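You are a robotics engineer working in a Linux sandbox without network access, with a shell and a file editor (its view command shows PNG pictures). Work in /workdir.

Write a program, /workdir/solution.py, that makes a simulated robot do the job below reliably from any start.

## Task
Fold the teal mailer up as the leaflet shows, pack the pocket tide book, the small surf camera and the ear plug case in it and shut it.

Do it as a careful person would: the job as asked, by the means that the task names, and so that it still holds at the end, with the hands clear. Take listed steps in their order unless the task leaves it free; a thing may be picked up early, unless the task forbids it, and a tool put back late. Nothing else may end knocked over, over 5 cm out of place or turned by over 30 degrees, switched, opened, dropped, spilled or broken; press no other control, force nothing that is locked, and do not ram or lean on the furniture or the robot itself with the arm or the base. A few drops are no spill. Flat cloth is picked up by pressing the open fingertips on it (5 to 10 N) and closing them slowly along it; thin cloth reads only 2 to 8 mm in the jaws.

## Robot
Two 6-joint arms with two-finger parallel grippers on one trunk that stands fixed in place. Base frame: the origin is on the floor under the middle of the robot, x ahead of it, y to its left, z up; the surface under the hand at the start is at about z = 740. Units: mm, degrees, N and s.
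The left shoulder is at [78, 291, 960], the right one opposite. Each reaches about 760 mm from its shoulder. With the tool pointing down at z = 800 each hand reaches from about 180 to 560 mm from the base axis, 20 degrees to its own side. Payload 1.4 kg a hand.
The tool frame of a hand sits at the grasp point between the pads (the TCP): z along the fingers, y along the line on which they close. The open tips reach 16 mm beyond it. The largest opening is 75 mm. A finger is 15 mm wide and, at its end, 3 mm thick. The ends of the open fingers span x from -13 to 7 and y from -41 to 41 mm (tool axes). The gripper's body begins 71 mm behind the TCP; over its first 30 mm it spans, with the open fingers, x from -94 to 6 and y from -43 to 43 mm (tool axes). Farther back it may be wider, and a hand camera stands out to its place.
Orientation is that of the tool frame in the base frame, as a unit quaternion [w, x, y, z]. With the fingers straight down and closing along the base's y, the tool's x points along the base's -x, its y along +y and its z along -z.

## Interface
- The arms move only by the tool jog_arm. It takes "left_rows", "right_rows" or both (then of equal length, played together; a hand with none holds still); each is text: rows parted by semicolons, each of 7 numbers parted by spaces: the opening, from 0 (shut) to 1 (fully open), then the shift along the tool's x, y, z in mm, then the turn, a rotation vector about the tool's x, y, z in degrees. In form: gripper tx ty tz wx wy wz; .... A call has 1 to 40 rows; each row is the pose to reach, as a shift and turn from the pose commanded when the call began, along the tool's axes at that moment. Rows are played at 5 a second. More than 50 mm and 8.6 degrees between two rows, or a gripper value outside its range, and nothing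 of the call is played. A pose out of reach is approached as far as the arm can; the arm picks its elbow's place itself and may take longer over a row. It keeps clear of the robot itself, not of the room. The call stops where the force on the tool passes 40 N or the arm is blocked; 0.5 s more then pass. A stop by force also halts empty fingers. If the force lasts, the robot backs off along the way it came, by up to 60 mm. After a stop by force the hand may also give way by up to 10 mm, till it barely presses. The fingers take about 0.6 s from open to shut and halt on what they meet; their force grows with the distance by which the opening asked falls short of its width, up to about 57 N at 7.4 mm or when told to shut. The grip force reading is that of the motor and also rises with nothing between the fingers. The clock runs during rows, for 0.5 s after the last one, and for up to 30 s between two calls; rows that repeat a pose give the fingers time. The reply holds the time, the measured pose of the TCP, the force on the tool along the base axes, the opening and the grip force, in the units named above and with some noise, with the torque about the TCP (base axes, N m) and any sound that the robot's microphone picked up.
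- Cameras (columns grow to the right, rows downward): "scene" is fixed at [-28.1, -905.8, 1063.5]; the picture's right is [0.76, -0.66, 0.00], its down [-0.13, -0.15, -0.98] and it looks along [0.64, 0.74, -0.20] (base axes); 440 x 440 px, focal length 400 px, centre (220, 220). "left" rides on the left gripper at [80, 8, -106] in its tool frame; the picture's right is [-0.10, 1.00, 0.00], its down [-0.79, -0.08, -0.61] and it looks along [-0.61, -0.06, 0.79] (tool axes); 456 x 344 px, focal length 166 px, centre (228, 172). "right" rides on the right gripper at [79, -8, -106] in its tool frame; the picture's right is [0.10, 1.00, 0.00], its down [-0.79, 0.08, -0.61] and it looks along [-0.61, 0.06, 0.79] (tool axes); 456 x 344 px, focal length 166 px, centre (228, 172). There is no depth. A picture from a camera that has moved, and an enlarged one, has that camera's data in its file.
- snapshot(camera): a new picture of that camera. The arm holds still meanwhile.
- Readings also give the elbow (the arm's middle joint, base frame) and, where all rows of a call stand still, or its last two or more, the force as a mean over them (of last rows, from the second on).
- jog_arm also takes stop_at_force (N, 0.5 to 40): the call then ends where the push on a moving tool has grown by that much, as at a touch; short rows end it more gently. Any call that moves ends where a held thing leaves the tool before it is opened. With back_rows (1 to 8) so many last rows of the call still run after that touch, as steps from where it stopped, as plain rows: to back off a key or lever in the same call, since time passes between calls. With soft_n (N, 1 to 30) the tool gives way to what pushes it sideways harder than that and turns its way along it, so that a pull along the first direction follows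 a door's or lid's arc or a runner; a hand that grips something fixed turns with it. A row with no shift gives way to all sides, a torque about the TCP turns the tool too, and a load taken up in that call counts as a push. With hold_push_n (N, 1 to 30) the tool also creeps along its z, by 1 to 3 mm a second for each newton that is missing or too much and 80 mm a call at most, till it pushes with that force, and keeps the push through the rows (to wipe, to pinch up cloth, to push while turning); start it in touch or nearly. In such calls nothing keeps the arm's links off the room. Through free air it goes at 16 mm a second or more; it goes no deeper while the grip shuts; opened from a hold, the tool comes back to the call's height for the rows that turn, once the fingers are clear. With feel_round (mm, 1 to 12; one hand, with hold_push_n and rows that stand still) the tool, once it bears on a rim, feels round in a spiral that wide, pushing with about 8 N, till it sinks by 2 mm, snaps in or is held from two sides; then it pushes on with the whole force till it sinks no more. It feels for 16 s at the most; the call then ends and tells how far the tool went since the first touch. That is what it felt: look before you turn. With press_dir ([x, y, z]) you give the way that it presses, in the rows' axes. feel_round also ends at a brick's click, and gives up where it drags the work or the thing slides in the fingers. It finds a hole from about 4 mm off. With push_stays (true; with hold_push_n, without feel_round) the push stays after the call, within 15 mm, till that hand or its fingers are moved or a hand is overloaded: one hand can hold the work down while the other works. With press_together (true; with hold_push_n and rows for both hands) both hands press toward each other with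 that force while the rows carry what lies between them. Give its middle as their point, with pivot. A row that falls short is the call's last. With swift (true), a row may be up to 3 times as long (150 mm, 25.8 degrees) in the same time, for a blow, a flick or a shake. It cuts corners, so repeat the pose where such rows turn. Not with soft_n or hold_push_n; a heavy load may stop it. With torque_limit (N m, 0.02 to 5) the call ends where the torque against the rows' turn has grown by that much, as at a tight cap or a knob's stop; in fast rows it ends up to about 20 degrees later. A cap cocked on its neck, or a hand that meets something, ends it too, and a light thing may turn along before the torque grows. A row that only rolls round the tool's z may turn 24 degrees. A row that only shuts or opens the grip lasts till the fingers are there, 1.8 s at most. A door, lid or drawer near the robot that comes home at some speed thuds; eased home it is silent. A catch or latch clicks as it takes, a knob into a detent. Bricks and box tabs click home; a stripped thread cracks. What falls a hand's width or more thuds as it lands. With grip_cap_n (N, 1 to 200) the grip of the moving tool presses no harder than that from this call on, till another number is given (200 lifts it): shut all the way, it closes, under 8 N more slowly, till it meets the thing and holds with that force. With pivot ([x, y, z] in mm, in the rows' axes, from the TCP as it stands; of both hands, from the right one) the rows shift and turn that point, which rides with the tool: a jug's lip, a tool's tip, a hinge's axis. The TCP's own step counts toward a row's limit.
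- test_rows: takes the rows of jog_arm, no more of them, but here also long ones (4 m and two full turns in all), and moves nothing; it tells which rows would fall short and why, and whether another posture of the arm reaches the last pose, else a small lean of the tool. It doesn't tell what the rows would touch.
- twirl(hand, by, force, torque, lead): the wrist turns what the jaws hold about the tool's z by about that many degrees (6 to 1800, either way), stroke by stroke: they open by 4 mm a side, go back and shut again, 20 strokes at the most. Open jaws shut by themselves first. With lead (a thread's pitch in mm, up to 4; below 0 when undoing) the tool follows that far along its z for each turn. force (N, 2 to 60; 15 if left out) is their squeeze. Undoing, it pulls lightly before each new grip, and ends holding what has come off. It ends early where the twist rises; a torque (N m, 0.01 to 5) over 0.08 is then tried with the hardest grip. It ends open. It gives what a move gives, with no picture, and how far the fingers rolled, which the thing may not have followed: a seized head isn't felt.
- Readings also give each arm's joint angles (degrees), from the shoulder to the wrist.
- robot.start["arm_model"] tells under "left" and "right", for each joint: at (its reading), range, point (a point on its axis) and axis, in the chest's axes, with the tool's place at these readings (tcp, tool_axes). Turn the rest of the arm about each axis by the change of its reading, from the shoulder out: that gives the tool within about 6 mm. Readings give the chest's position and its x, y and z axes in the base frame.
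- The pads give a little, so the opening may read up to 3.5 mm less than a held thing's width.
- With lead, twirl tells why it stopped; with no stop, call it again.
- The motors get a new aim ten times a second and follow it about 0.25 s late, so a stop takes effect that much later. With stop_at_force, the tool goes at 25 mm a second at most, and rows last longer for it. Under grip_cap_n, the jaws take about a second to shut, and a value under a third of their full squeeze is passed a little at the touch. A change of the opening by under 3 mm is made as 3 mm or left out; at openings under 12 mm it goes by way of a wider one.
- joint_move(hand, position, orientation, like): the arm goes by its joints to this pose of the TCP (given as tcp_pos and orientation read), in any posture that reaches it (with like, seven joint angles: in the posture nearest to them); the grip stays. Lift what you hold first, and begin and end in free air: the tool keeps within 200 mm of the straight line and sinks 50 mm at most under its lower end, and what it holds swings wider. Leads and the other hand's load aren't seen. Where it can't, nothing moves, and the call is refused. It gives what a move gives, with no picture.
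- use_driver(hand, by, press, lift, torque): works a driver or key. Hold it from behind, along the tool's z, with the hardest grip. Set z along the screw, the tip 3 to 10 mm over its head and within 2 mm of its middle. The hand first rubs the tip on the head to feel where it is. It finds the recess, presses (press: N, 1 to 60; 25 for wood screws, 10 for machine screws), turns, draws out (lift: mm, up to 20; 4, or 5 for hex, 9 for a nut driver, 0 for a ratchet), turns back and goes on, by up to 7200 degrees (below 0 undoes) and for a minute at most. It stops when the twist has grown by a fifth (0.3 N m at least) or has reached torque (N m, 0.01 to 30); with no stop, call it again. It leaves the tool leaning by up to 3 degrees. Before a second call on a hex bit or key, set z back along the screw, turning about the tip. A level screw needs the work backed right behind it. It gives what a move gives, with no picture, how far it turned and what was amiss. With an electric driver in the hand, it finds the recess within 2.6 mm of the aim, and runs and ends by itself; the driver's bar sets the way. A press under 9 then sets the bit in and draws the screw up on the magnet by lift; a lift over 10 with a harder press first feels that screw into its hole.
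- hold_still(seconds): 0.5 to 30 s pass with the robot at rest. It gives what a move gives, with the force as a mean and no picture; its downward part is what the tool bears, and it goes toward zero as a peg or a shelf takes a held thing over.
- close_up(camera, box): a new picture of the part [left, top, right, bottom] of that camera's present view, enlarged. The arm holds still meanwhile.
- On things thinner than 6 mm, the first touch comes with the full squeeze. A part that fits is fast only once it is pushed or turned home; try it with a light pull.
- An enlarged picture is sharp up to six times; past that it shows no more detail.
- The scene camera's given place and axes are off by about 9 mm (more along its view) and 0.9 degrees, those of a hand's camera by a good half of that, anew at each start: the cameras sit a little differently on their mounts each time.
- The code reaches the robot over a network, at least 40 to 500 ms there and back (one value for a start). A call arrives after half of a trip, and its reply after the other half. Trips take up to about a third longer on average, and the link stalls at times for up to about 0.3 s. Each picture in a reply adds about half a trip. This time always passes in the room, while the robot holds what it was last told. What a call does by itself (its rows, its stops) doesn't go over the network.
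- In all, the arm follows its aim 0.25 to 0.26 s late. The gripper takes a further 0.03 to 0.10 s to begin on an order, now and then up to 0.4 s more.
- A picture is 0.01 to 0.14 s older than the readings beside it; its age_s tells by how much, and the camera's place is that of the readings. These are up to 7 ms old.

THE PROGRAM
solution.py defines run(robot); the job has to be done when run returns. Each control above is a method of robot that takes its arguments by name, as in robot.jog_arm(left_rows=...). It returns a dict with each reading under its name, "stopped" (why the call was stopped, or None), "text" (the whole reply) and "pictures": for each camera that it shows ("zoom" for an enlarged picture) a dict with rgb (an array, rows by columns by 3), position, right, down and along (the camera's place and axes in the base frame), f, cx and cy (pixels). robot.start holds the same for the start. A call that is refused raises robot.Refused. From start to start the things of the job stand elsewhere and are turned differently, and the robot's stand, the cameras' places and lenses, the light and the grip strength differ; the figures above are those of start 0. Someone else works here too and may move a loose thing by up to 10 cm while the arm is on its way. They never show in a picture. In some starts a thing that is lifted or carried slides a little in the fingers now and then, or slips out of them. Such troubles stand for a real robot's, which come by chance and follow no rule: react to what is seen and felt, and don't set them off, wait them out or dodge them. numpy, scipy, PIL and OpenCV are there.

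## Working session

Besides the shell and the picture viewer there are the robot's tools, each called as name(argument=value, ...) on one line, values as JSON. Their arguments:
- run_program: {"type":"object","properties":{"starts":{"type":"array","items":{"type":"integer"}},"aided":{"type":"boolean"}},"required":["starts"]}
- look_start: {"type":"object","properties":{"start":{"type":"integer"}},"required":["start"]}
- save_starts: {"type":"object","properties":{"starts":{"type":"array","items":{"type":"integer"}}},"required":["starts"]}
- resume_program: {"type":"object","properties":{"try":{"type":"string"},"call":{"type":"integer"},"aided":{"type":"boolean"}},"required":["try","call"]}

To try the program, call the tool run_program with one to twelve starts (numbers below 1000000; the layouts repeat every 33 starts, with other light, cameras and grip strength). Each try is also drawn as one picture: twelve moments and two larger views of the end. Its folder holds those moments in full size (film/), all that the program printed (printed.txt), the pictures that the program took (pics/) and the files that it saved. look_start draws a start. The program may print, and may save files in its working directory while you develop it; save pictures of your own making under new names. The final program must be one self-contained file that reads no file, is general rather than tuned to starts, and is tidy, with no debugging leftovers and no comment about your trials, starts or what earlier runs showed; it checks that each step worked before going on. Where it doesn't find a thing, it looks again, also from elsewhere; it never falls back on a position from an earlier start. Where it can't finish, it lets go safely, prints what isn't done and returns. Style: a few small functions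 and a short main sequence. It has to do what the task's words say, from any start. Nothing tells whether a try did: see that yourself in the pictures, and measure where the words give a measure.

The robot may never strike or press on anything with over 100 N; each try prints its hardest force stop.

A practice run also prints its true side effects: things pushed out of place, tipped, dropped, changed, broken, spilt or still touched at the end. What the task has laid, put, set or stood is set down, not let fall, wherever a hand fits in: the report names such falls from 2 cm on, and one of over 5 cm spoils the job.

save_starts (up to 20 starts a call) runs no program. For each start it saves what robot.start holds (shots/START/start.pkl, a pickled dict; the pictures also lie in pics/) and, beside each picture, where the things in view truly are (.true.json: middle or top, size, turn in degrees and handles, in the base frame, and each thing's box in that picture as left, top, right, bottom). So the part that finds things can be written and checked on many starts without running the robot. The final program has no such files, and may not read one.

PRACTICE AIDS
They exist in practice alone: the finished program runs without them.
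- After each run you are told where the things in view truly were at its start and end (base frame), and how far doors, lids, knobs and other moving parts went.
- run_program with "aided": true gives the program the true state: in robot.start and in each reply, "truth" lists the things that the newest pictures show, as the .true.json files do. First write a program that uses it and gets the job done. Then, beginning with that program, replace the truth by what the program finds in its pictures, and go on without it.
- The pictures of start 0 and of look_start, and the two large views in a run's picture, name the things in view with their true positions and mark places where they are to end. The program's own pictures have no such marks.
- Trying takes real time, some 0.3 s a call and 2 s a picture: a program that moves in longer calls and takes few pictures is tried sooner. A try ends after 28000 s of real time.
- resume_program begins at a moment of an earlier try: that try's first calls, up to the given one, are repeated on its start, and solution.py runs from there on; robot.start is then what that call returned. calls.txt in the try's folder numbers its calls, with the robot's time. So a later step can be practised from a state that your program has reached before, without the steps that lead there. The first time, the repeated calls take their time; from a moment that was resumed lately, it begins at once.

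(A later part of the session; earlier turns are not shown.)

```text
truly, parts that move: teal mailer right lid wing turns from 90 (shut) to 0 (open) degrees: 0 at the start, -0.3 to 157.1 on the way, 93.3 at the end; teal mailer tuck flap turns from 90 (shut) to 0 (open) degrees: -0 at the start, -0 to 136.8 on the way, 88.3 at the end; teal mailer lid turns from 90 (shut) to 0 (open) degrees: -0 at the start, -6.7 to 91.4 on the way, 91.3 at the end; teal mailer right inner wall turns from 90 (shut) to 0 (open) degrees: 0 at the start, 0 to 111.4 on the way, 90.5 at the end; teal mailer right back ear turns from 90 (shut) to 0 (open) degrees: 0 at the start, -39.3 to 154.3 on the way, 89.5 at the end; teal mailer right wall top turns from 90 (shut) to 0 (open) degrees: 0 at the start, 0 to 97.3 on the way, 88.9 at the end; teal mailer right outer wall turns from 90 (shut) to 0 (open) degrees: -0 at the start, -0 to 90.4 on the way, 89.6 at the end; teal mailer right front ear turns from 90 (shut) to 0 (open) degrees: -0 at the start, -7.4 to 154.1 on the way, 89.5 at the end
The mailer is folded, packed and shut.

start 230: the program ran to its end; ended at 1423 s after 821 calls; force stops 0; side effects: none; picture: runs/132_start230/film.png
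truly, at the start (base frame, mm): teal mailer middle [414.0, -1.0, 741.0], turned -32.0 degrees; pocket tide book middle [373.0, 451.0, 748.0], turned 151.0 degrees; teal mailer inside top [416.0, 2.0, 743.0], turned -32.0 degrees; small surf camera middle [406.0, -365.0, 752.0], turned -10.0 degrees; ear plug case middle [350.0, 275.0, 749.0], turned 128.0 degrees; teal mailer front wall middle [369.0, -73.0, 741.0], turned to 0.0 degrees (shut 90.0, open 0.0); teal mailer left front ear middle [275.0, -14.0, 741.0], turned to -0.0 degrees (shut 90.0, open 0.0); teal mailer right front ear middle [464.0, -131.0, 741.0], turned to -0.0 degrees (shut 90.0, open 0.0); teal mailer left inner wall middle [251.0, 100.0, 741.0], turned to 0.0 degrees (shut 90.0, open 0.0); teal mailer left back ear middle [363.0, 129.0, 741.0], turned to 0.0 degrees (shut 90.0, open 0.0); teal mailer left wall top middle [280.0, 82.0, 741.0], turned to -0.0 degrees (shut 90.0, open 0.0); teal mailer left outer wall middle [310.0, 63.0, 741.0], turned to -0.0 degrees (shut 90.0, open 0.0); teal mailer left lid wing middle [416.0, 197.0, 741.0], turned to 0.0 degrees (shut 90.0, open 0.0); teal mailer right outer wall middle [518.0, -65.0, 741.0], turned to -0.0 degrees (shut 90.0, open 0.0); teal mailer right wall top middle [548.0, -84.0, 741.0], turned to 0.0 degrees (shut 90.0, open 0.0); teal mailer back wall middle [459.0, 72.0, 741.0], turned to -0.0 degrees (shut 90.0, open 0.0)
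truly, at the end (base frame, mm): teal mailer middle [446.0, 119.0, 741.0], turned -87.0 degrees; teal mailer inside top [450.0, 119.0, 743.0], turned -87.0 degrees; small surf camera middle [423.0, 142.0, 755.0], turned 92.0 degrees; teal mailer left wall top middle [441.0, 207.0, 804.0], turned to 90.6 degrees (shut 90.0, open 0.0); teal mailer left front ear middle [411.0, 205.0, 772.0], turned to 89.5 degrees (shut 90.0, open 0.0); teal mailer left outer wall middle [441.0, 210.0, 773.0], turned to 89.6 degrees (shut 90.0, open 0.0); teal mailer left inner wall middle [442.0, 203.0, 773.0], turned to 88.8 degrees (shut 90.0, open 0.0); teal mailer left lid wing middle [443.0, 197.0, 779.0], turned to 93.2 degrees (shut 90.0, open 0.0); teal mailer left back ear middle [471.0, 208.0, 771.0], turned to 89.5 degrees (shut 90.0, open 0.0); teal mailer front wall middle [391.0, 116.0, 773.0], turned to 89.2 degrees (shut 90.0, open 0.0); teal mailer tuck flap middle [394.0, 117.0, 772.0], turned to 88.2 degrees (shut 90.0, open 0.0); teal mailer lid middle [446.0, 119.0, 802.0], turned to 91.4 degrees (shut 90.0, open 0.0); teal mailer back wall middle [499.0, 122.0, 773.0], turned to 91.2 degrees (shut 90.0, open 0.0); teal mailer right wall top middle [450.0, 31.0, 805.0], turned to 89.9 degrees (shut 90.0, open 0.0); teal mailer right front ear middle [419.0, 30.0, 772.0], turned to 89.5 degrees (shut 90.0, open 0.0); teal mailer right lid wing middle [451.0, 39.0, 779.0], turned to 89.0 degrees (shut 90.0, open 0.0)
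truly, parts that move: teal mailer front wall turns from 90 (shut) to 0 (open) degrees: 0 at the start, 0 to 141.7 on the way, 89.2 at the end; teal mailer left front ear turns from 90 (shut) to 0 (open) degrees: -0 at the start, -10.8 to 155.8 on the way, 89.5 at the end; teal mailer right front ear turns from 90 (shut) to 0 (open) degrees: -0 at the start, -10.8 to 155.2 on the way, 89.5 at the end; teal mailer left inner wall turns from 90 (shut) to 0 (open) degrees: 0 at the start, 0 to 107.1 on the way, 88.8 at the end; teal mailer left back ear turns from 90 (shut) to 0 (open) degrees: 0 at the start, -37.9 to 151.6 on the way, 89.5 at the end; teal mailer left wall top turns from 90 (shut) to 0 (open) degrees: -0 at the start, -0 to 98.6 on the way, 90.6 at the end; teal mailer left outer wall turns from 90 (shut) to 0 (open) degrees: -0 at the start, -0 to 90.4 on the way, 89.6 at the end; teal mailer left lid wing turns from 90 (shut) to 0 (open) degrees: 0 at the start, 0 to 158.7 on the way, 93.2 at the end
The mailer is folded, packed and shut.

start 217: the program ran to its end; ended at 1598 s after 861 calls; force stops 1, the hardest at 40 N; side effects: none; picture: runs/132_start217/film.png
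truly, at the start (base frame, mm): teal mailer middle [509.0, -10.0, 741.0], turned 52.0 degrees; pocket tide book middle [493.0, 333.0, 748.0], turned 130.0 degrees; teal mailer inside top [506.0, -7.0, 743.0], turned 52.0 degrees; small surf camera middle [524.0, -267.0, 752.0], turned -146.0 degrees; ear plug case middle [368.0, 343.0, 749.0], turned -94.0 degrees; teal mailer tuck flap middle [313.0, 145.0, 741.0], turned to -0.0 degrees (shut 90.0, open 0.0); teal mailer lid middle [376.0, 96.0, 741.0], turned to -0.0 degrees (shut 90.0, open 0.0); teal mailer left lid wing middle [312.0, 15.0, 741.0], turned to 0.0 degrees (shut 90.0, open 0.0); teal mailer left back ear middle [374.0, -45.0, 741.0], turned to 0.0 degrees (shut 90.0, open 0.0); teal mailer right lid wing middle [440.0, 176.0, 741.0], turned to 0.0 degrees (shut 90.0, open 0.0); teal mailer left inner wall middle [390.0, -160.0, 741.0], turned to 0.0 degrees (shut 90.0, open 0.0); teal mailer left wall top middle [411.0, -133.0, 741.0], turned to 0.0 degrees (shut 90.0, open 0.0); teal mailer left outer wall middle [433.0, -106.0, 741.0], turned to -0.0 degrees (shut 90.0, open 0.0); teal mailer back wall middle [442.0, 44.0, 741.0], turned to -0.0 degrees (shut 90.0, open 0.0); teal mailer right back ear middle [512.0, 130.0, 741.0], turned to 0.0 degrees (shut 90.0, open 0.0); teal mailer left front ear middle [506.0, -149.0, 741.0], turned to -0.0 degrees (shut 90.0, open 0.0)
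truly, at the end (base frame, mm): teal mailer middle [441.0, 102.0, 741.0], turned -90.0 degrees; teal mailer inside top [445.0, 102.0, 743.0], turned -90.0 degrees; small surf camera middle [420.0, 130.0, 755.0], turned -90.0 degrees; teal mailer left wall top middle [440.0, 190.0, 805.0], turned to 88.7 degrees (shut 90.0, open 0.0); teal mailer left front ear middle [410.0, 190.0, 772.0], turned to 89.5 degrees (shut 90.0, open 0.0); teal mailer left outer wall middle [440.0, 193.0, 773.0], turned to 89.6 degrees (shut 90.0, open 0.0); teal mailer left inner wall middle [440.0, 186.0, 774.0], turned to 90.7 degrees (shut 90.0, open 0.0); teal mailer left back ear middle [470.0, 190.0, 771.0], turned to 89.5 degrees (shut 90.0, open 0.0); teal mailer front wall middle [387.0, 102.0, 773.0], turned to 89.3 degrees (shut 90.0, open 0.0); teal mailer tuck flap middle [390.0, 102.0, 772.0], turned to 88.4 degrees (shut 90.0, open 0.0); teal mailer lid middle [441.0, 102.0, 802.0], turned to 91.2 degrees (shut 90.0, open 0.0); teal mailer back wall middle [494.0, 103.0, 773.0], turned to 91.1 degrees (shut 90.0, open 0.0); teal mailer right wall top middle [441.0, 15.0, 805.0], turned to 88.5 degrees (shut 90.0, open 0.0)
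truly, parts that move: teal mailer tuck flap turns from 90 (shut) to 0 (open) degrees: -0 at the start, -0.9 to 134.5 on the way, 88.4 at the end; teal mailer lid turns from 90 (shut) to 0 (open) degrees: -0 at the start, -6.1 to 91.4 on the way, 91.2 at the end; teal mailer left lid wing turns from 90 (shut) to 0 (open) degrees: 0 at the start, -0.3 to 162.2 on the way, 95.7 at the end; teal mailer left back ear turns from 90 (shut) to 0 (open) degrees: 0 at the start, -37.3 to 155 on the way, 89.5 at the end; teal mailer right lid wing turns from 90 (shut) to 0 (open) degrees: 0 at the start, -0.5 to 156.3 on the way, 92.3 at the end; teal mailer left inner wall turns from 90 (shut) to 0 (open) degrees: 0 at the start, 0 to 108.2 on the way, 90.7 at the end; teal mailer left wall top turns from 90 (shut) to 0 (open) degrees: 0 at the start, 0 to 98.3 on the way, 88.7 at the end; teal mailer left outer wall turns from 90 (shut) to 0 (open) degrees: -0 at the start, -0 to 90.4 on the way, 89.6 at the end
The mailer is folded, packed and shut.

start 218: the program ran to its end; ended at 1504 s after 843 calls; force stops 1, the hardest at 40 N; side effects: none; picture: runs/132_start218/film.png
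truly, at the start (base frame, mm): teal mailer middle [437.0, 218.0, 741.0], turned -124.0 degrees; pocket tide book middle [381.0, 473.0, 748.0], turned 22.0 degrees; teal mailer inside top [440.0, 215.0, 743.0], turned -124.0 degrees; small surf camera middle [308.0, -65.0, 752.0], turned 105.0 degrees; ear plug case middle [293.0, 377.0, 749.0], turned -38.0 degrees; teal mailer right inner wall middle [329.0, 59.0, 741.0], turned to 0.0 degrees (shut 90.0, open 0.0); teal mailer left front ear middle [430.0, 357.0, 741.0], turned to -0.0 degrees (shut 90.0, open 0.0); teal mailer right wall top middle [348.0, 88.0, 741.0], turned to 0.0 degrees (shut 90.0, open 0.0); teal mailer front wall middle [366.0, 266.0, 741.0], turned to 0.0 degrees (shut 90.0, open 0.0); teal mailer right outer wall middle [368.0, 116.0, 741.0], turned to -0.0 degrees (shut 90.0, open 0.0); teal mailer right back ear middle [444.0, 78.0, 741.0], turned to 0.0 degrees (shut 90.0, open 0.0); teal mailer right front ear middle [305.0, 173.0, 741.0], turned to -0.0 degrees (shut 90.0, open 0.0); teal mailer left outer wall middle [506.0, 319.0, 741.0], turned to -0.0 degrees (shut 90.0, open 0.0); teal mailer left wall top middle [525.0, 348.0, 741.0], turned to 0.0 degrees (shut 90.0, open 0.0); teal mailer left inner wall middle [545.0, 376.0, 741.0], turned to 0.0 degrees (shut 90.0, open 0.0); teal mailer right lid wing middle [519.0, 37.0, 741.0], turned to 0.0 degrees (shut 90.0, open 0.0)
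truly, at the end (base frame, mm): teal mailer middle [463.0, 111.0, 741.0], turned -93.0 degrees; teal mailer inside top [467.0, 111.0, 743.0], turned -93.0 degrees; small surf camera middle [442.0, 135.0, 755.0], turned 87.0 degrees; teal mailer left wall top middle [468.0, 199.0, 805.0], turned to 89.7 degrees (shut 90.0, open 0.0); teal mailer left front ear middle [438.0, 200.0, 772.0], turned to 89.5 degrees (shut 90.0, open 0.0); teal mailer left outer wall middle [469.0, 202.0, 773.0], turned to 89.6 degrees (shut 90.0, open 0.0); teal mailer left inner wall middle [468.0, 195.0, 774.0], turned to 89.7 degrees (shut 90.0, open 0.0); teal mailer left back ear middle [498.0, 197.0, 771.0], turned to 89.5 degrees (shut 90.0, open 0.0); teal mailer front wall middle [409.0, 114.0, 773.0], turned to 89.2 degrees (shut 90.0, open 0.0); teal mailer tuck flap middle [412.0, 114.0, 772.0], turned to 88.2 degrees (shut 90.0, open 0.0); teal mailer lid middle [463.0, 111.0, 802.0], turned to 91.3 degrees (shut 90.0, open 0.0); teal mailer back wall middle [516.0, 108.0, 773.0], turned to 91.2 degrees (shut 90.0, open 0.0); leaflet middle [726.0, -326.0, 873.0], turned -99.0 degrees; teal mailer right wall top middle [458.0, 23.0, 805.0], turned to 83.5 degrees (shut 90.0, open 0.0); teal mailer right front ear middle [427.0, 25.0, 772.0], turned to 89.5 degrees (shut 90.0, open 0.0); teal mailer right lid wing middle [460.0, 35.0, 779.0], turned to 99.3 degrees (shut 90.0, open 0.0)
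truly, parts that move: teal mailer right inner wall turns from 90 (shut) to 0 (open) degrees: 0 at the start, 0 to 110.4 on the way, 95.8 at the end; teal mailer left front ear turns from 90 (shut) to 0 (open) degrees: -0 at the start, -10 to 151.6 on the way, 89.5 at the end; teal mailer right wall top turns from 90 (shut) to 0 (open) degrees: 0 at the start, 0 to 95.5 on the way, 83.5 at the end; teal mailer front wall turns from 90 (shut) to 0 (open) degrees: 0 at the start, 0 to 140.8 on the way, 89.2 at the end; teal mailer right outer wall turns from 90 (shut) to 0 (open) degrees: -0 at the start, -0 to 90.4 on the way, 89.6 at the end; teal mailer right back ear turns from 90 (shut) to 0 (open) degrees: 0 at the start, -43.1 to 156.2 on the way, 89.5 at the end; teal mailer right front ear turns from 90 (shut) to 0 (open) degrees: -0 at the start, -10 to 150.6 on the way, 89.5 at the end; teal mailer left outer wall turns from 90 (shut) to 0 (open) degrees: -0 at the start, -0 to 90.4 on the way, 89.6 at the end
The mailer is folded, packed and shut.

start 219: the program ran to its end; ended at 1500 s after 853 calls; force stops 0; side effects: none; picture: runs/132_start219/film.png
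truly, at the start (base frame, mm): teal mailer middle [506.0, 23.0, 741.0], turned 28.0 degrees; pocket tide book middle [522.0, 325.0, 748.0], turned 86.0 degrees; teal mailer inside top [504.0, 26.0, 743.0], turned 28.0 degrees; small surf camera middle [462.0, -305.0, 752.0], turned -48.0 degrees; ear plug case middle [272.0, 409.0, 749.0], turned -27.0 degrees; teal mailer tuck flap middle [390.0, 244.0, 741.0], turned to -0.0 degrees (shut 90.0, open 0.0); teal mailer left lid wing middle [336.0, 125.0, 741.0], turned to 0.0 degrees (shut 90.0, open 0.0); teal mailer left inner wall middle [337.0, -67.0, 741.0], turned to 0.0 degrees (shut 90.0, open 0.0); teal mailer lid middle [427.0, 173.0, 741.0], turned to -0.0 degrees (shut 90.0, open 0.0); teal mailer left wall top middle [367.0, -51.0, 741.0], turned to 0.0 degrees (shut 90.0, open 0.0); teal mailer left outer wall middle [398.0, -34.0, 741.0], turned to -0.0 degrees (shut 90.0, open 0.0); teal mailer left back ear middle [369.0, 45.0, 741.0], turned to 0.0 degrees (shut 90.0, open 0.0); teal mailer back wall middle [466.0, 99.0, 741.0], turned to -0.0 degrees (shut 90.0, open 0.0); teal mailer right lid wing middle [518.0, 221.0, 741.0], turned to 0.0 degrees (shut 90.0, open 0.0); teal mailer left front ear middle [447.0, -103.0, 741.0], turned to -0.0 degrees (shut 90.0, open 0.0); teal mailer right back ear middle [565.0, 149.0, 741.0], turned to 0.0 degrees (shut 90.0, open 0.0)
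truly, at the end (base frame, mm): teal mailer middle [448.0, 107.0, 741.0], turned -91.0 degrees; teal mailer inside top [452.0, 107.0, 743.0], turned -91.0 degrees; small surf camera middle [430.0, 131.0, 755.0], turned -92.0 degrees; teal mailer left wall top middle [450.0, 195.0, 805.0], turned to 89.8 degrees (shut 90.0, open 0.0); teal mailer left front ear middle [419.0, 195.0, 772.0], turned to 89.5 degrees (shut 90.0, open 0.0); teal mailer left outer wall middle [450.0, 198.0, 773.0], turned to 89.6 degrees (shut 90.0, open 0.0); teal mailer left inner wall middle [450.0, 191.0, 774.0], turned to 89.5 degrees (shut 90.0, open 0.0); teal mailer left back ear middle [479.0, 194.0, 771.0], turned to 89.5 degrees (shut 90.0, open 0.0); teal mailer front wall middle [393.0, 108.0, 773.0], turned to 89.3 degrees (shut 90.0, open 0.0); teal mailer tuck flap middle [397.0, 108.0, 772.0], turned to 88.2 degrees (shut 90.0, open 0.0); teal mailer lid middle [448.0, 107.0, 802.0], turned to 91.4 degrees (shut 90.0, open 0.0); teal mailer back wall middle [501.0, 106.0, 773.0], turned to 91.1 degrees (shut 90.0, open 0.0); leaflet middle [681.0, -367.0, 873.0], turned -82.0 degrees; teal mailer right wall top middle [446.0, 19.0, 805.0], turned to 85.0 degrees (shut 90.0, open 0.0); teal mailer right front ear middle [415.0, 20.0, 772.0], turned to 89.5 degrees (shut 90.0, open 0.0); teal mailer right lid wing middle [447.0, 29.0, 779.0], turned to 94.3 degrees (shut 90.0, open 0.0)
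truly, parts that move: teal mailer tuck flap turns from 90 (shut) to 0 (open) degrees: -0 at the start, -2.8 to 129 on the way, 88.2 at the end; teal mailer left lid wing turns from 90 (shut) to 0 (open) degrees: 0 at the start, 0 to 153.4 on the way, 90.2 at the end; teal mailer left inner wall turns from 90 (shut) to 0 (open) degrees: 0 at the start, -0.1 to 108.1 on the way, 89.5 at the end; teal mailer lid turns from 90 (shut) to 0 (open) degrees: -0 at the start, -10.1 to 91.4 on the way, 91.4 at the end; teal mailer left wall top turns from 90 (shut) to 0 (open) degrees: 0 at the start, -0.1 to 98.5 on the way, 89.8 at the end; teal mailer left outer wall turns from 90 (shut) to 0 (open) degrees: -0 at the start, -0 to 90.5 on the way, 89.6 at the end; teal mailer left back ear turns from 90 (shut) to 0 (open) degrees: 0 at the start, -54.3 to 159 on the way, 89.5 at the end; teal mailer back wall turns from 90 (shut) to 0 (open) degrees: -0 at the start, -0 to 153.7 on the way, 91.1 at the end
The mailer is folded, packed and shut.

start 220: the program ran to its end; ended at 1493 s after 844 calls; force stops 0; side effects: none; picture: runs/132_start220/film.png
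truly, at the start (base frame, mm): teal mailer middle [420.0, 56.0, 741.0], turned -75.0 degrees; pocket tide book middle [670.0, 356.0, 748.0], turned 61.0 degrees; teal mailer inside top [424.0, 57.0, 743.0], turned -75.0 degrees; small surf camera middle [629.0, -203.0, 752.0], turned -35.0 degrees; ear plug case middle [448.0, 497.0, 749.0], turned 91.0 degrees; teal mailer left inner wall middle [371.0, 241.0, 741.0], turned to 0.0 degrees (shut 90.0, open 0.0); teal mailer left wall top middle [380.0, 208.0, 741.0], turned to 0.0 degrees (shut 90.0, open 0.0); teal mailer right front ear middle [367.0, -73.0, 741.0], turned to -0.0 degrees (shut 90.0, open 0.0); teal mailer left outer wall middle [389.0, 174.0, 741.0], turned to -0.0 degrees (shut 90.0, open 0.0); teal mailer front wall middle [338.0, 34.0, 741.0], turned to -0.0 degrees (shut 90.0, open 0.0); teal mailer left front ear middle [310.0, 142.0, 741.0], turned to -0.0 degrees (shut 90.0, open 0.0); teal mailer left back ear middle [473.0, 185.0, 741.0], turned to 0.0 degrees (shut 90.0, open 0.0); teal mailer right outer wall middle [451.0, -63.0, 741.0], turned to -0.0 degrees (shut 90.0, open 0.0); teal mailer right wall top middle [460.0, -96.0, 741.0], turned to 0.0 degrees (shut 90.0, open 0.0); teal mailer right inner wall middle [469.0, -129.0, 741.0], turned to 0.0 degrees (shut 90.0, open 0.0); teal mailer left lid wing middle [558.0, 198.0, 741.0], turned to 0.0 degrees (shut 90.0, open 0.0)
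truly, at the end (base frame, mm): teal mailer middle [466.0, 100.0, 741.0], turned -91.0 degrees; teal mailer inside top [470.0, 100.0, 743.0], turned -91.0 degrees; small surf camera middle [446.0, 125.0, 755.0], turned 88.0 degrees; teal mailer left wall top middle [468.0, 188.0, 805.0], turned to 88.7 degrees (shut 90.0, open 0.0); teal mailer left front ear middle [437.0, 189.0, 772.0], turned to 89.5 degrees (shut 90.0, open 0.0); teal mailer left outer wall middle [468.0, 191.0, 773.0], turned to 89.6 degrees (shut 90.0, open 0.0); teal mailer left inner wall middle [468.0, 184.0, 774.0], turned to 90.7 degrees (shut 90.0, open 0.0); teal mailer left back ear middle [497.0, 187.0, 771.0], turned to 89.5 degrees (shut 90.0, open 0.0); teal mailer front wall middle [412.0, 101.0, 773.0], turned to 89.2 degrees (shut 90.0, open 0.0); teal mailer tuck flap middle [415.0, 101.0, 772.0], turned to 88.2 degrees (shut 90.0, open 0.0); teal mailer lid middle [466.0, 100.0, 802.0], turned to 91.4 degrees (shut 90.0, open 0.0); teal mailer back wall middle [519.0, 99.0, 773.0], turned to 91.2 degrees (shut 90.0, open 0.0); teal mailer right wall top middle [464.0, 13.0, 805.0], turned to 89.7 degrees (shut 90.0, open 0.0)
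truly, parts that move: teal mailer left inner wall turns from 90 (shut) to 0 (open) degrees: 0 at the start, 0 to 108.8 on the way, 90.7 at the end; teal mailer left wall top turns from 90 (shut) to 0 (open) degrees: 0 at the start, -0.2 to 98.4 on the way, 88.7 at the end; teal mailer right front ear turns from 90 (shut) to 0 (open) degrees: -0 at the start, -7.3 to 150.8 on the way, 89.5 at the end; teal mailer left outer wall turns from 90 (shut) to 0 (open) degrees: -0 at the start, -0 to 90.4 on the way, 89.6 at the end; teal mailer front wall turns from 90 (shut) to 0 (open) degrees: -0 at the start, -0 to 140 on the way, 89.2 at the end; teal mailer left front ear turns from 90 (shut) to 0 (open) degrees: -0 at the start, -7.3 to 154.6 on the way, 89.5 at the end; teal mailer left back ear turns from 90 (shut) to 0 (open) degrees: 0 at the start, -31.3 to 161.7 on the way, 89.5 at the end; teal mailer right outer wall turns from 90 (shut) to 0 (open) degrees: -0 at the start, -0.1 to 90.4 on the way, 89.6 at the end
The mailer is folded, packed and shut.

start 231: the program ran to its end; ended at 1899 s after 1052 calls; force stops 0; side effects: none; picture: runs/132_start231/film.png
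truly, at the start (base frame, mm): teal mailer middle [510.0, -36.0, 741.0], turned 142.0 degrees; pocket tide book middle [487.0, 432.0, 748.0], turned -22.0 degrees; teal mailer inside top [507.0, -39.0, 743.0], turned 142.0 degrees; small surf camera middle [601.0, -335.0, 752.0], turned -12.0 degrees; ear plug case middle [439.0, 225.0, 749.0], turned 54.0 degrees; teal mailer right lid wing middle [324.0, -106.0, 741.0], turned to 0.0 degrees (shut 90.0, open 0.0); teal mailer lid middle [405.0, -170.0, 741.0], turned to -0.0 degrees (shut 90.0, open 0.0); teal mailer tuck flap middle [356.0, -233.0, 741.0], turned to -0.0 degrees (shut 90.0, open 0.0); teal mailer right back ear middle [370.0, -34.0, 741.0], turned to 0.0 degrees (shut 90.0, open 0.0); teal mailer back wall middle [457.0, -104.0, 741.0], turned to -0.0 degrees (shut 90.0, open 0.0); teal mailer right inner wall middle [359.0, 82.0, 741.0], turned to 0.0 degrees (shut 90.0, open 0.0); teal mailer left lid wing middle [486.0, -233.0, 741.0], turned to 0.0 degrees (shut 90.0, open 0.0); teal mailer right outer wall middle [413.0, 39.0, 741.0], turned to -0.0 degrees (shut 90.0, open 0.0); teal mailer right wall top middle [386.0, 61.0, 741.0], turned to -0.0 degrees (shut 90.0, open 0.0); teal mailer left back ear middle [546.0, -171.0, 741.0], turned to 0.0 degrees (shut 90.0, open 0.0); teal mailer right front ear middle [474.0, 99.0, 741.0], turned to -0.0 degrees (shut 90.0, open 0.0)
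truly, at the end (base frame, mm): teal mailer middle [430.0, 98.0, 741.0], turned -91.0 degrees; teal mailer inside top [434.0, 98.0, 743.0], turned -91.0 degrees; small surf camera middle [412.0, 130.0, 755.0], turned 88.0 degrees; teal mailer left wall top middle [432.0, 185.0, 805.0], turned to 90.4 degrees (shut 90.0, open 0.0); teal mailer left front ear middle [402.0, 186.0, 772.0], turned to 89.5 degrees (shut 90.0, open 0.0); teal mailer left outer wall middle [432.0, 189.0, 773.0], turned to 89.6 degrees (shut 90.0, open 0.0); teal mailer left inner wall middle [432.0, 182.0, 773.0], turned to 88.9 degrees (shut 90.0, open 0.0); teal mailer left back ear middle [462.0, 185.0, 771.0], turned to 89.5 degrees (shut 90.0, open 0.0); teal mailer front wall middle [376.0, 99.0, 773.0], turned to 89.3 degrees (shut 90.0, open 0.0); teal mailer tuck flap middle [379.0, 99.0, 772.0], turned to 88.2 degrees (shut 90.0, open 0.0); teal mailer lid middle [431.0, 98.0, 802.0], turned to 91.4 degrees (shut 90.0, open 0.0); teal mailer back wall middle [484.0, 97.0, 773.0], turned to 91.1 degrees (shut 90.0, open 0.0); teal mailer right wall top middle [429.0, 10.0, 805.0], turned to 84.6 degrees (shut 90.0, open 0.0); teal mailer right lid wing middle [430.0, 19.0, 779.0], turned to 92.4 degrees (shut 90.0, open 0.0); teal mailer right front ear middle [398.0, 11.0, 772.0], turned to 89.5 degrees (shut 90.0, open 0.0); teal mailer right inner wall middle [429.0, 14.0, 774.0], turned to 95.0 degrees (shut 90.0, open 0.0)
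truly, parts that move: teal mailer right lid wing turns from 90 (shut) to 0 (open) degrees: 0 at the start, -0.2 to 154.9 on the way, 92.4 at the end; teal mailer lid turns from 90 (shut) to 0 (open) degrees: -0 at the start, -6.3 to 91.4 on the way, 91.4 at the end; teal mailer tuck flap turns from 90 (shut) to 0 (open) degrees: -0 at the start, -2.3 to 142.7 on the way, 88.2 at the end; teal mailer right back ear turns from 90 (shut) to 0 (open) degrees: 0 at the start, -31.8 to 151.5 on the way, 89.5 at the end; teal mailer back wall turns from 90 (shut) to 0 (open) degrees: -0 at the start, -0.1 to 148 on the way, 91.1 at the end; teal mailer right inner wall turns from 90 (shut) to 0 (open) degrees: 0 at the start, 0 to 113.2 on the way, 95 at the end; teal mailer left lid wing turns from 90 (shut) to 0 (open) degrees: 0 at the start, 0 to 164.1 on the way, 95.6 at the end; teal mailer right outer wall turns from 90 (shut) to 0 (open) degrees: -0 at the start, -0 to 90.4 on the way, 89.6 at the end
The mailer is folded, packed and shut.

start 232: the program ran to its end; ended at 1602 s after 864 calls; force stops 0; side effects: none; picture: runs/132_start232/film.png
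truly, at the start (base frame, mm): teal mailer middle [453.0, 200.0, 741.0], turned -178.0 degrees; pocket tide book middle [563.0, 454.0, 748.0], turned 177.0 degrees; teal mailer inside top [453.0, 196.0, 743.0], turned -178.0 degrees; small surf camera middle [338.0, -148.0, 752.0], turned -45.0 degrees; ear plug case middle [305.0, 400.0, 749.0], turned 51.0 degrees; teal mailer right lid wing middle [357.0, 27.0, 741.0], turned to 0.0 degrees (shut 90.0, open 0.0); teal mailer right back ear middle [345.0, 112.0, 741.0], turned to 0.0 degrees (shut 90.0, open 0.0); teal mailer right front ear middle [339.0, 280.0, 741.0], turned to -0.0 degrees (shut 90.0, open 0.0); teal mailer right inner wall middle [262.0, 193.0, 741.0], turned to 0.0 degrees (shut 90.0, open 0.0); teal mailer right wall top middle [296.0, 195.0, 741.0], turned to 0.0 degrees (shut 90.0, open 0.0); teal mailer right outer wall middle [331.0, 196.0, 741.0], turned to -0.0 degrees (shut 90.0, open 0.0); teal mailer lid middle [459.0, 31.0, 741.0], turned to -0.0 degrees (shut 90.0, open 0.0); teal mailer tuck flap middle [462.0, -49.0, 741.0], turned to -0.0 degrees (shut 90.0, open 0.0); teal mailer front wall middle [450.0, 286.0, 741.0], turned to 0.0 degrees (shut 90.0, open 0.0); teal mailer back wall middle [456.0, 115.0, 741.0], turned to -0.0 degrees (shut 90.0, open 0.0); teal mailer left front ear middle [561.0, 289.0, 741.0], turned to -0.0 degrees (shut 90.0, open 0.0)
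truly, at the end (base frame, mm): teal mailer middle [463.0, 94.0, 741.0], turned -95.0 degrees; teal mailer inside top [467.0, 94.0, 743.0], turned -95.0 degrees; small surf camera middle [447.0, 123.0, 755.0], turned -96.0 degrees; teal mailer left wall top middle [471.0, 181.0, 805.0], turned to 89.4 degrees (shut 90.0, open 0.0); teal mailer left front ear middle [440.0, 184.0, 772.0], turned to 89.5 degrees (shut 90.0, open 0.0); teal mailer left outer wall middle [471.0, 185.0, 773.0], turned to 89.6 degrees (shut 90.0, open 0.0); teal mailer left inner wall middle [471.0, 178.0, 774.0], turned to 90.0 degrees (shut 90.0, open 0.0); teal mailer left lid wing middle [471.0, 170.0, 779.0], turned to 97.4 degrees (shut 90.0, open 0.0); teal mailer left back ear middle [500.0, 179.0, 771.0], turned to 89.5 degrees (shut 90.0, open 0.0); teal mailer front wall middle [409.0, 99.0, 773.0], turned to 89.2 degrees (shut 90.0, open 0.0); teal mailer tuck flap middle [412.0, 99.0, 772.0], turned to 88.2 degrees (shut 90.0, open 0.0); teal mailer lid middle [463.0, 94.0, 802.0], turned to 91.4 degrees (shut 90.0, open 0.0); teal mailer back wall middle [516.0, 89.0, 773.0], turned to 91.1 degrees (shut 90.0, open 0.0); teal mailer right wall top middle [455.0, 7.0, 805.0], turned to 89.7 degrees (shut 90.0, open 0.0); teal mailer right front ear middle [424.0, 10.0, 772.0], turned to 89.5 degrees (shut 90.0, open 0.0); teal mailer right lid wing middle [457.0, 16.0, 779.0], turned to 92.3 degrees (shut 90.0, open 0.0)
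truly, parts that move: teal mailer right lid wing turns from 90 (shut) to 0 (open) degrees: 0 at the start, 0 to 156.2 on the way, 92.3 at the end; teal mailer right back ear turns from 90 (shut) to 0 (open) degrees: 0 at the start, -32.3 to 152.6 on the way, 89.5 at the end; teal mailer right front ear turns from 90 (shut) to 0 (open) degrees: -0 at the start, -11.5 to 153.8 on the way, 89.5 at the end; teal mailer right inner wall turns from 90 (shut) to 0 (open) degrees: 0 at the start, -0.4 to 110.8 on the way, 89.6 at the end; teal mailer right wall top turns from 90 (shut) to 0 (open) degrees: 0 at the start, -0.5 to 98.6 on the way, 89.7 at the end; teal mailer right outer wall turns from 90 (shut) to 0 (open) degrees: -0 at the start, -0 to 90.4 on the way, 89.6 at the end; teal mailer lid turns from 90 (shut) to 0 (open) degrees: -0 at the start, -6.1 to 91.4 on the way, 91.4 at the end; teal mailer tuck flap turns from 90 (shut) to 0 (open) degrees: -0 at the start, -0.7 to 131 on the way, 88.2 at the end
The mailer is folded, packed and shut.

start 234: the program ran to its end; ended at 1619 s after 897 calls; force stops 0; side effects: none; picture: runs/132_start234/film.png
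truly, at the start (base frame, mm): teal mailer middle [395.0, 125.0, 741.0], turned -108.0 degrees; pocket tide book middle [588.0, 416.0, 748.0], turned 66.0 degrees; teal mailer inside top [399.0, 124.0, 743.0], turned -108.0 degrees; small surf camera middle [556.0, -96.0, 752.0], turned 126.0 degrees; ear plug case middle [589.0, 275.0, 749.0], turned -17.0 degrees; teal mailer right front ear middle [281.0, 45.0, 741.0], turned to -0.0 degrees (shut 90.0, open 0.0); teal mailer right wall top middle [347.0, -25.0, 741.0], turned to 0.0 degrees (shut 90.0, open 0.0); teal mailer right outer wall middle [358.0, 9.0, 741.0], turned to -0.0 degrees (shut 90.0, open 0.0); teal mailer right inner wall middle [337.0, -57.0, 741.0], turned to 0.0 degrees (shut 90.0, open 0.0); teal mailer front wall middle [314.0, 151.0, 741.0], turned to 0.0 degrees (shut 90.0, open 0.0); teal mailer right back ear middle [441.0, -6.0, 741.0], turned to 0.0 degrees (shut 90.0, open 0.0); teal mailer left front ear middle [348.0, 257.0, 741.0], turned to -0.0 degrees (shut 90.0, open 0.0); teal mailer left wall top middle [442.0, 275.0, 741.0], turned to 0.0 degrees (shut 90.0, open 0.0); teal mailer left inner wall middle [453.0, 308.0, 741.0], turned to 0.0 degrees (shut 90.0, open 0.0); teal mailer left outer wall middle [432.0, 242.0, 741.0], turned to -0.0 degrees (shut 90.0, open 0.0); teal mailer back wall middle [477.0, 99.0, 741.0], turned to -0.0 degrees (shut 90.0, open 0.0)
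truly, at the end (base frame, mm): teal mailer middle [438.0, 113.0, 741.0], turned -94.0 degrees; teal mailer inside top [442.0, 113.0, 743.0], turned -94.0 degrees; small surf camera middle [418.0, 143.0, 755.0], turned 88.0 degrees; teal mailer left wall top middle [443.0, 200.0, 805.0], turned to 88.4 degrees (shut 90.0, open 0.0); teal mailer left front ear middle [413.0, 202.0, 772.0], turned to 89.5 degrees (shut 90.0, open 0.0); teal mailer left outer wall middle [444.0, 204.0, 773.0], turned to 89.6 degrees (shut 90.0, open 0.0); teal mailer left inner wall middle [443.0, 197.0, 774.0], turned to 91.0 degrees (shut 90.0, open 0.0); teal mailer left lid wing middle [444.0, 190.0, 779.0], turned to 94.6 degrees (shut 90.0, open 0.0); teal mailer left back ear middle [473.0, 198.0, 771.0], turned to 89.5 degrees (shut 90.0, open 0.0); teal mailer front wall middle [384.0, 116.0, 773.0], turned to 89.3 degrees (shut 90.0, open 0.0); teal mailer tuck flap middle [387.0, 116.0, 772.0], turned to 88.4 degrees (shut 90.0, open 0.0); teal mailer lid middle [438.0, 113.0, 802.0], turned to 91.2 degrees (shut 90.0, open 0.0); teal mailer back wall middle [491.0, 109.0, 773.0], turned to 91.1 degrees (shut 90.0, open 0.0); teal mailer right wall top middle [432.0, 25.0, 805.0], turned to 89.2 degrees (shut 90.0, open 0.0); teal mailer right front ear middle [402.0, 27.0, 772.0], turned to 89.5 degrees (shut 90.0, open 0.0); teal mailer right lid wing middle [434.0, 36.0, 779.0], turned to 95.8 degrees (shut 90.0, open 0.0)
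truly, parts that move: teal mailer right front ear turns from 90 (shut) to 0 (open) degrees: -0 at the start, -10.9 to 155.8 on the way, 89.5 at the end; teal mailer right wall top turns from 90 (shut) to 0 (open) degrees: 0 at the start, -0.1 to 98.4 on the way, 89.2 at the end; teal mailer right outer wall turns from 90 (shut) to 0 (open) degrees: -0 at the start, -0 to 90.4 on the way, 89.6 at the end; teal mailer right inner wall turns from 90 (shut) to 0 (open) degrees: 0 at the start, -0.1 to 112.3 on the way, 90.2 at the end; teal mailer front wall turns from 90 (shut) to 0 (open) degrees: 0 at the start, 0 to 141 on the way, 89.3 at the end; teal mailer right back ear turns from 90 (shut) to 0 (open) degrees: 0 at the start, -39.7 to 155.2 on the way, 89.5 at the end; teal mailer left front ear turns from 90 (shut) to 0 (open) degrees: -0 at the start, -10.9 to 157.7 on the way, 89.5 at the end; teal mailer left wall top turns from 90 (shut) to 0 (open) degrees: 0 at the start, -0.1 to 98.5 on the way, 88.4 at the end
The mailer is folded, packed and shut.

start 236: the program ran to its end; ended at 1617 s after 821 calls; force stops 0; side effects: none; picture: runs/132_start236/film.png
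truly, at the start (base frame, mm): teal mailer middle [333.0, 43.0, 741.0], turned 44.0 degrees; pocket tide book middle [524.0, 318.0, 748.0], turned -80.0 degrees; teal mailer inside top [330.0, 46.0, 743.0], turned 44.0 degrees; small surf camera middle [343.0, -202.0, 752.0], turned -120.0 degrees; ear plug case middle [499.0, 466.0, 749.0], turned -45.0 degrees; teal mailer left outer wall middle [245.0, -42.0, 741.0], turned to -0.0 degrees (shut 90.0, open 0.0); teal mailer left wall top middle [220.0, -66.0, 741.0], turned to 0.0 degrees (shut 90.0, open 0.0); teal mailer left back ear middle [195.0, 26.0, 741.0], turned to 0.0 degrees (shut 90.0, open 0.0); teal mailer left front ear middle [312.0, -95.0, 741.0], turned to -0.0 degrees (shut 90.0, open 0.0); teal mailer left inner wall middle [196.0, -90.0, 741.0], turned to 0.0 degrees (shut 90.0, open 0.0); teal mailer back wall middle [274.0, 105.0, 741.0], turned to -0.0 degrees (shut 90.0, open 0.0); teal mailer front wall middle [393.0, -18.0, 741.0], turned to 0.0 degrees (shut 90.0, open 0.0); teal mailer left lid wing middle [141.0, 94.0, 741.0], turned to 0.0 degrees (shut 90.0, open 0.0); teal mailer right lid wing middle [289.0, 237.0, 741.0], turned to 0.0 degrees (shut 90.0, open 0.0); teal mailer lid middle [215.0, 165.0, 741.0], turned to -0.0 degrees (shut 90.0, open 0.0); teal mailer right back ear middle [355.0, 181.0, 741.0], turned to 0.0 degrees (shut 90.0, open 0.0)
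truly, at the end (base frame, mm): teal mailer middle [435.0, 109.0, 741.0], turned -91.0 degrees; teal mailer inside top [439.0, 109.0, 743.0], turned -91.0 degrees; small surf camera middle [412.0, 136.0, 755.0], turned -91.0 degrees; teal mailer left wall top middle [437.0, 197.0, 805.0], turned to 89.1 degrees (shut 90.0, open 0.0); teal mailer left front ear middle [407.0, 198.0, 772.0], turned to 89.5 degrees (shut 90.0, open 0.0); teal mailer left outer wall middle [437.0, 200.0, 773.0], turned to 89.6 degrees (shut 90.0, open 0.0); teal mailer left lid wing middle [438.0, 188.0, 779.0], turned to 91.3 degrees (shut 90.0, open 0.0); teal mailer left inner wall middle [437.0, 193.0, 774.0], turned to 90.3 degrees (shut 90.0, open 0.0); teal mailer left back ear middle [467.0, 196.0, 771.0], turned to 89.5 degrees (shut 90.0, open 0.0); teal mailer front wall middle [381.0, 110.0, 773.0], turned to 89.3 degrees (shut 90.0, open 0.0); teal mailer tuck flap middle [384.0, 110.0, 772.0], turned to 88.2 degrees (shut 90.0, open 0.0); teal mailer lid middle [436.0, 109.0, 802.0], turned to 91.4 degrees (shut 90.0, open 0.0); leaflet middle [630.0, -291.0, 873.0], turned -105.0 degrees; teal mailer back wall middle [489.0, 108.0, 773.0], turned to 91.1 degrees (shut 90.0, open 0.0); teal mailer right wall top middle [433.0, 22.0, 804.0], turned to 90.6 degrees (shut 90.0, open 0.0); teal mailer right lid wing middle [435.0, 31.0, 779.0], turned to 93.6 degrees (shut 90.0, open 0.0)
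truly, parts that move: teal mailer left outer wall turns from 90 (shut) to 0 (open) degrees: -0 at the start, -0 to 90.4 on the way, 89.6 at the end; teal mailer left wall top turns from 90 (shut) to 0 (open) degrees: 0 at the start, -0.1 to 99.3 on the way, 89.1 at the end; teal mailer left back ear turns from 90 (shut) to 0 (open) degrees: 0 at the start, -46.4 to 151.6 on the way, 89.5 at the end; teal mailer left front ear turns from 90 (shut) to 0 (open) degrees: -0 at the start, -12.2 to 161.6 on the way, 89.5 at the end; teal mailer left inner wall turns from 90 (shut) to 0 (open) degrees: 0 at the start, -0.1 to 106.9 on the way, 90.3 at the end; teal mailer back wall turns from 90 (shut) to 0 (open) degrees: -0 at the start, -0 to 151.5 on the way, 91.1 at the end; teal mailer front wall turns from 90 (shut) to 0 (open) degrees: 0 at the start, 0 to 141.6 on the way, 89.3 at the end; teal mailer left lid wing turns from 90 (shut) to 0 (open) degrees: 0 at the start, 0 to 156.7 on the way, 91.3 at the end
The mailer is folded, packed and shut.
```

```bash
cd /workdir; cat > dev/br.sh <<'P'
#!/bin/sh
# br.sh RUN: brief of a dev run
for d in /workdir/runs/$1_*; do echo "== ${d##*/}: $(awk '/^.stage 4 /{on=1} /^.stage 5 /{on=0} on' $d/log.txt | grep "touch\| see" | awk '/touch/{printf "%s%.0f ", substr($2,1,1),$4} /see/{printf "%s %s %s ", $2,$3,$4}')"; grep "TROUBLE\|AGAIN" $d/log.txt | cut -c1-110; grep "in box" $d/log.txt | tail -3 | tr '\n' ' ' | sed 's/ *in box//g'; echo; done
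P
chmod +x dev/br.sh; dev/br.sh 132
```

```text
== 132_start216: (442 86 176) l4 r4 (387 83 151) l4 r4 (373 97 127) l4 r4 (409 146 76) l4 r5 (412 139 5) l5 r5 (399 91 3) 
TROUBLE facing the camera was not between the jaws
AGAIN packing the camera
AGAIN packing the camera
AGAIN packing the camera
 [  6.3 -43.7  11. ] -180.0 0 [24.5 29.3 12. ] 138.0 0 [-23.2  22.8  15. ] -93.0 0 
== 132_start217: (515 -18 51) l4 r4 (445 111 5) l4 r7 (447 79 4) 
TROUBLE facing stopped in row 6 (left hand): the force on the tool passed its limit at 40 N (the readings are 
AGAIN raising the right outer wall
 [  3. -39.  11.] 179.0 0 [25. 29. 12.] -141.0 0 [-21.  26.  15.] -90.0 0 
== 132_start218: (434 208 -127) l6 r6 (412 84 -24) l9 r1 (410 54 -8) (410 54 -8) 
TROUBLE bring_blank stopped in row 16 (left hand): the force on the tool passed its limit at 40 N (the reading
AGAIN placing the blank
 [  6.4 -40.8  11. ] -2.0 0 [21.1 25.8 12. ] -93.0 0 [-21.9  24.3  15. ] 88.0 0 
== 132_start219: (506 12 27) l4 r3 (405 100 11) l4 r6 (407 76 2) 
TROUBLE set_aside the case was not between the jaws
AGAIN setting the case aside
 [  6.5 -42.8  11. ] 1.0 0 [26.  28.9 12. ] -79.0 0 [-17.8  22.4  15. ] -93.0 0 
== 132_start220: (404 51 -76) l5 r0 (462 11 -22) l7 r-0 (453 28 -14) l8 r-0 (449 34 -6) 
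 [  1.5 -44.   11. ] 1.0 0 [22.1 26.8 12. ] 23.0 0 [-20.7  20.3  15. ] 88.0 0 
== 132_start227: (339 177 42) l3 r6 (411 134 4) l3 r1 (398 95 3) 
TROUBLE facing stopped in row 5 (left hand): the force on the tool passed its limit at 40 N (the readings are 
AGAIN folding the right ears
 [  3.3 -41.1  11. ] 1.0 0 [24.5 30.6 12. ] -7.0 0 [-23.6  25.4  15. ] 91.0 0 
== 132_start228: (473 93 151) l3 r1 (376 105 131) l3 r2 (417 137 82) l3 r2 (412 135 4) l5 r2 (399 93 3) 
 [ 11.5 -41.6  11. ] -178.0 0 [26.  29.9 12. ] -153.0 0 [-18.8  22.4  15. ] 88.0 0 
== 132_start230: (409 -7 -32) l5 r5 (428 91 -19) l4 r4 (415 68 -8) l5 r5 (418 73 -6) 
 [  8.3 -41.2  11. ] -176.0 0 [26.5 30.5 12. ] 101.0 0 [-22.6  25.4  15. ] 91.0 0 
== 132_start231: (507 -31 142) l8 r5 (454 56 113) l5 r6 (470 67 19) l4 r5 (479 55 12) l3 r5 (483 46 6) 
AGAIN raising the front wall
AGAIN folding the left ears
AGAIN folding the left ears
AGAIN packing the camera
AGAIN folding the lid's right wing
 [  5.7 -40.9  11. ] -1.0 0 [24.5 28.4 12. ] 34.0 0 [-18.5  27.7  15. ] 89.0 0 
== 132_start232: (441 213 -176) l3 r5 (423 103 -131) l4 r4 (421 86 -22) l4 r1 (413 68 -10) l4 r1 (417 74 -8) 
 [  8.6 -40.4  11. ] 175.0 0 [24.6 28.3 12. ] -56.0 0 [-19.3  25.4  15. ] -95.0 0 
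== 132_start234: (403 119 -109) l8 r6 (456 74 -72) l7 r6 (447 50 -17) l5 r6 (449 43 -10) 
TROUBLE set_aside the camera was not between the jaws
AGAIN setting the camera aside
 [  5.  -38.8  11. ] -3.0 0 [22.6 28.2 12. ] -49.0 0 [-20.6  30.   15. ] 88.0 0 
== 132_start236: (334 43 44) l7 r6 (408 137 5) l5 r3 (399 97 5) 
 [  7.4 -39.8  11. ] 0.0 0 [24.  28.9 12. ] -109.0 0 [-23.9  25.2  15. ] -92.0 0 
```

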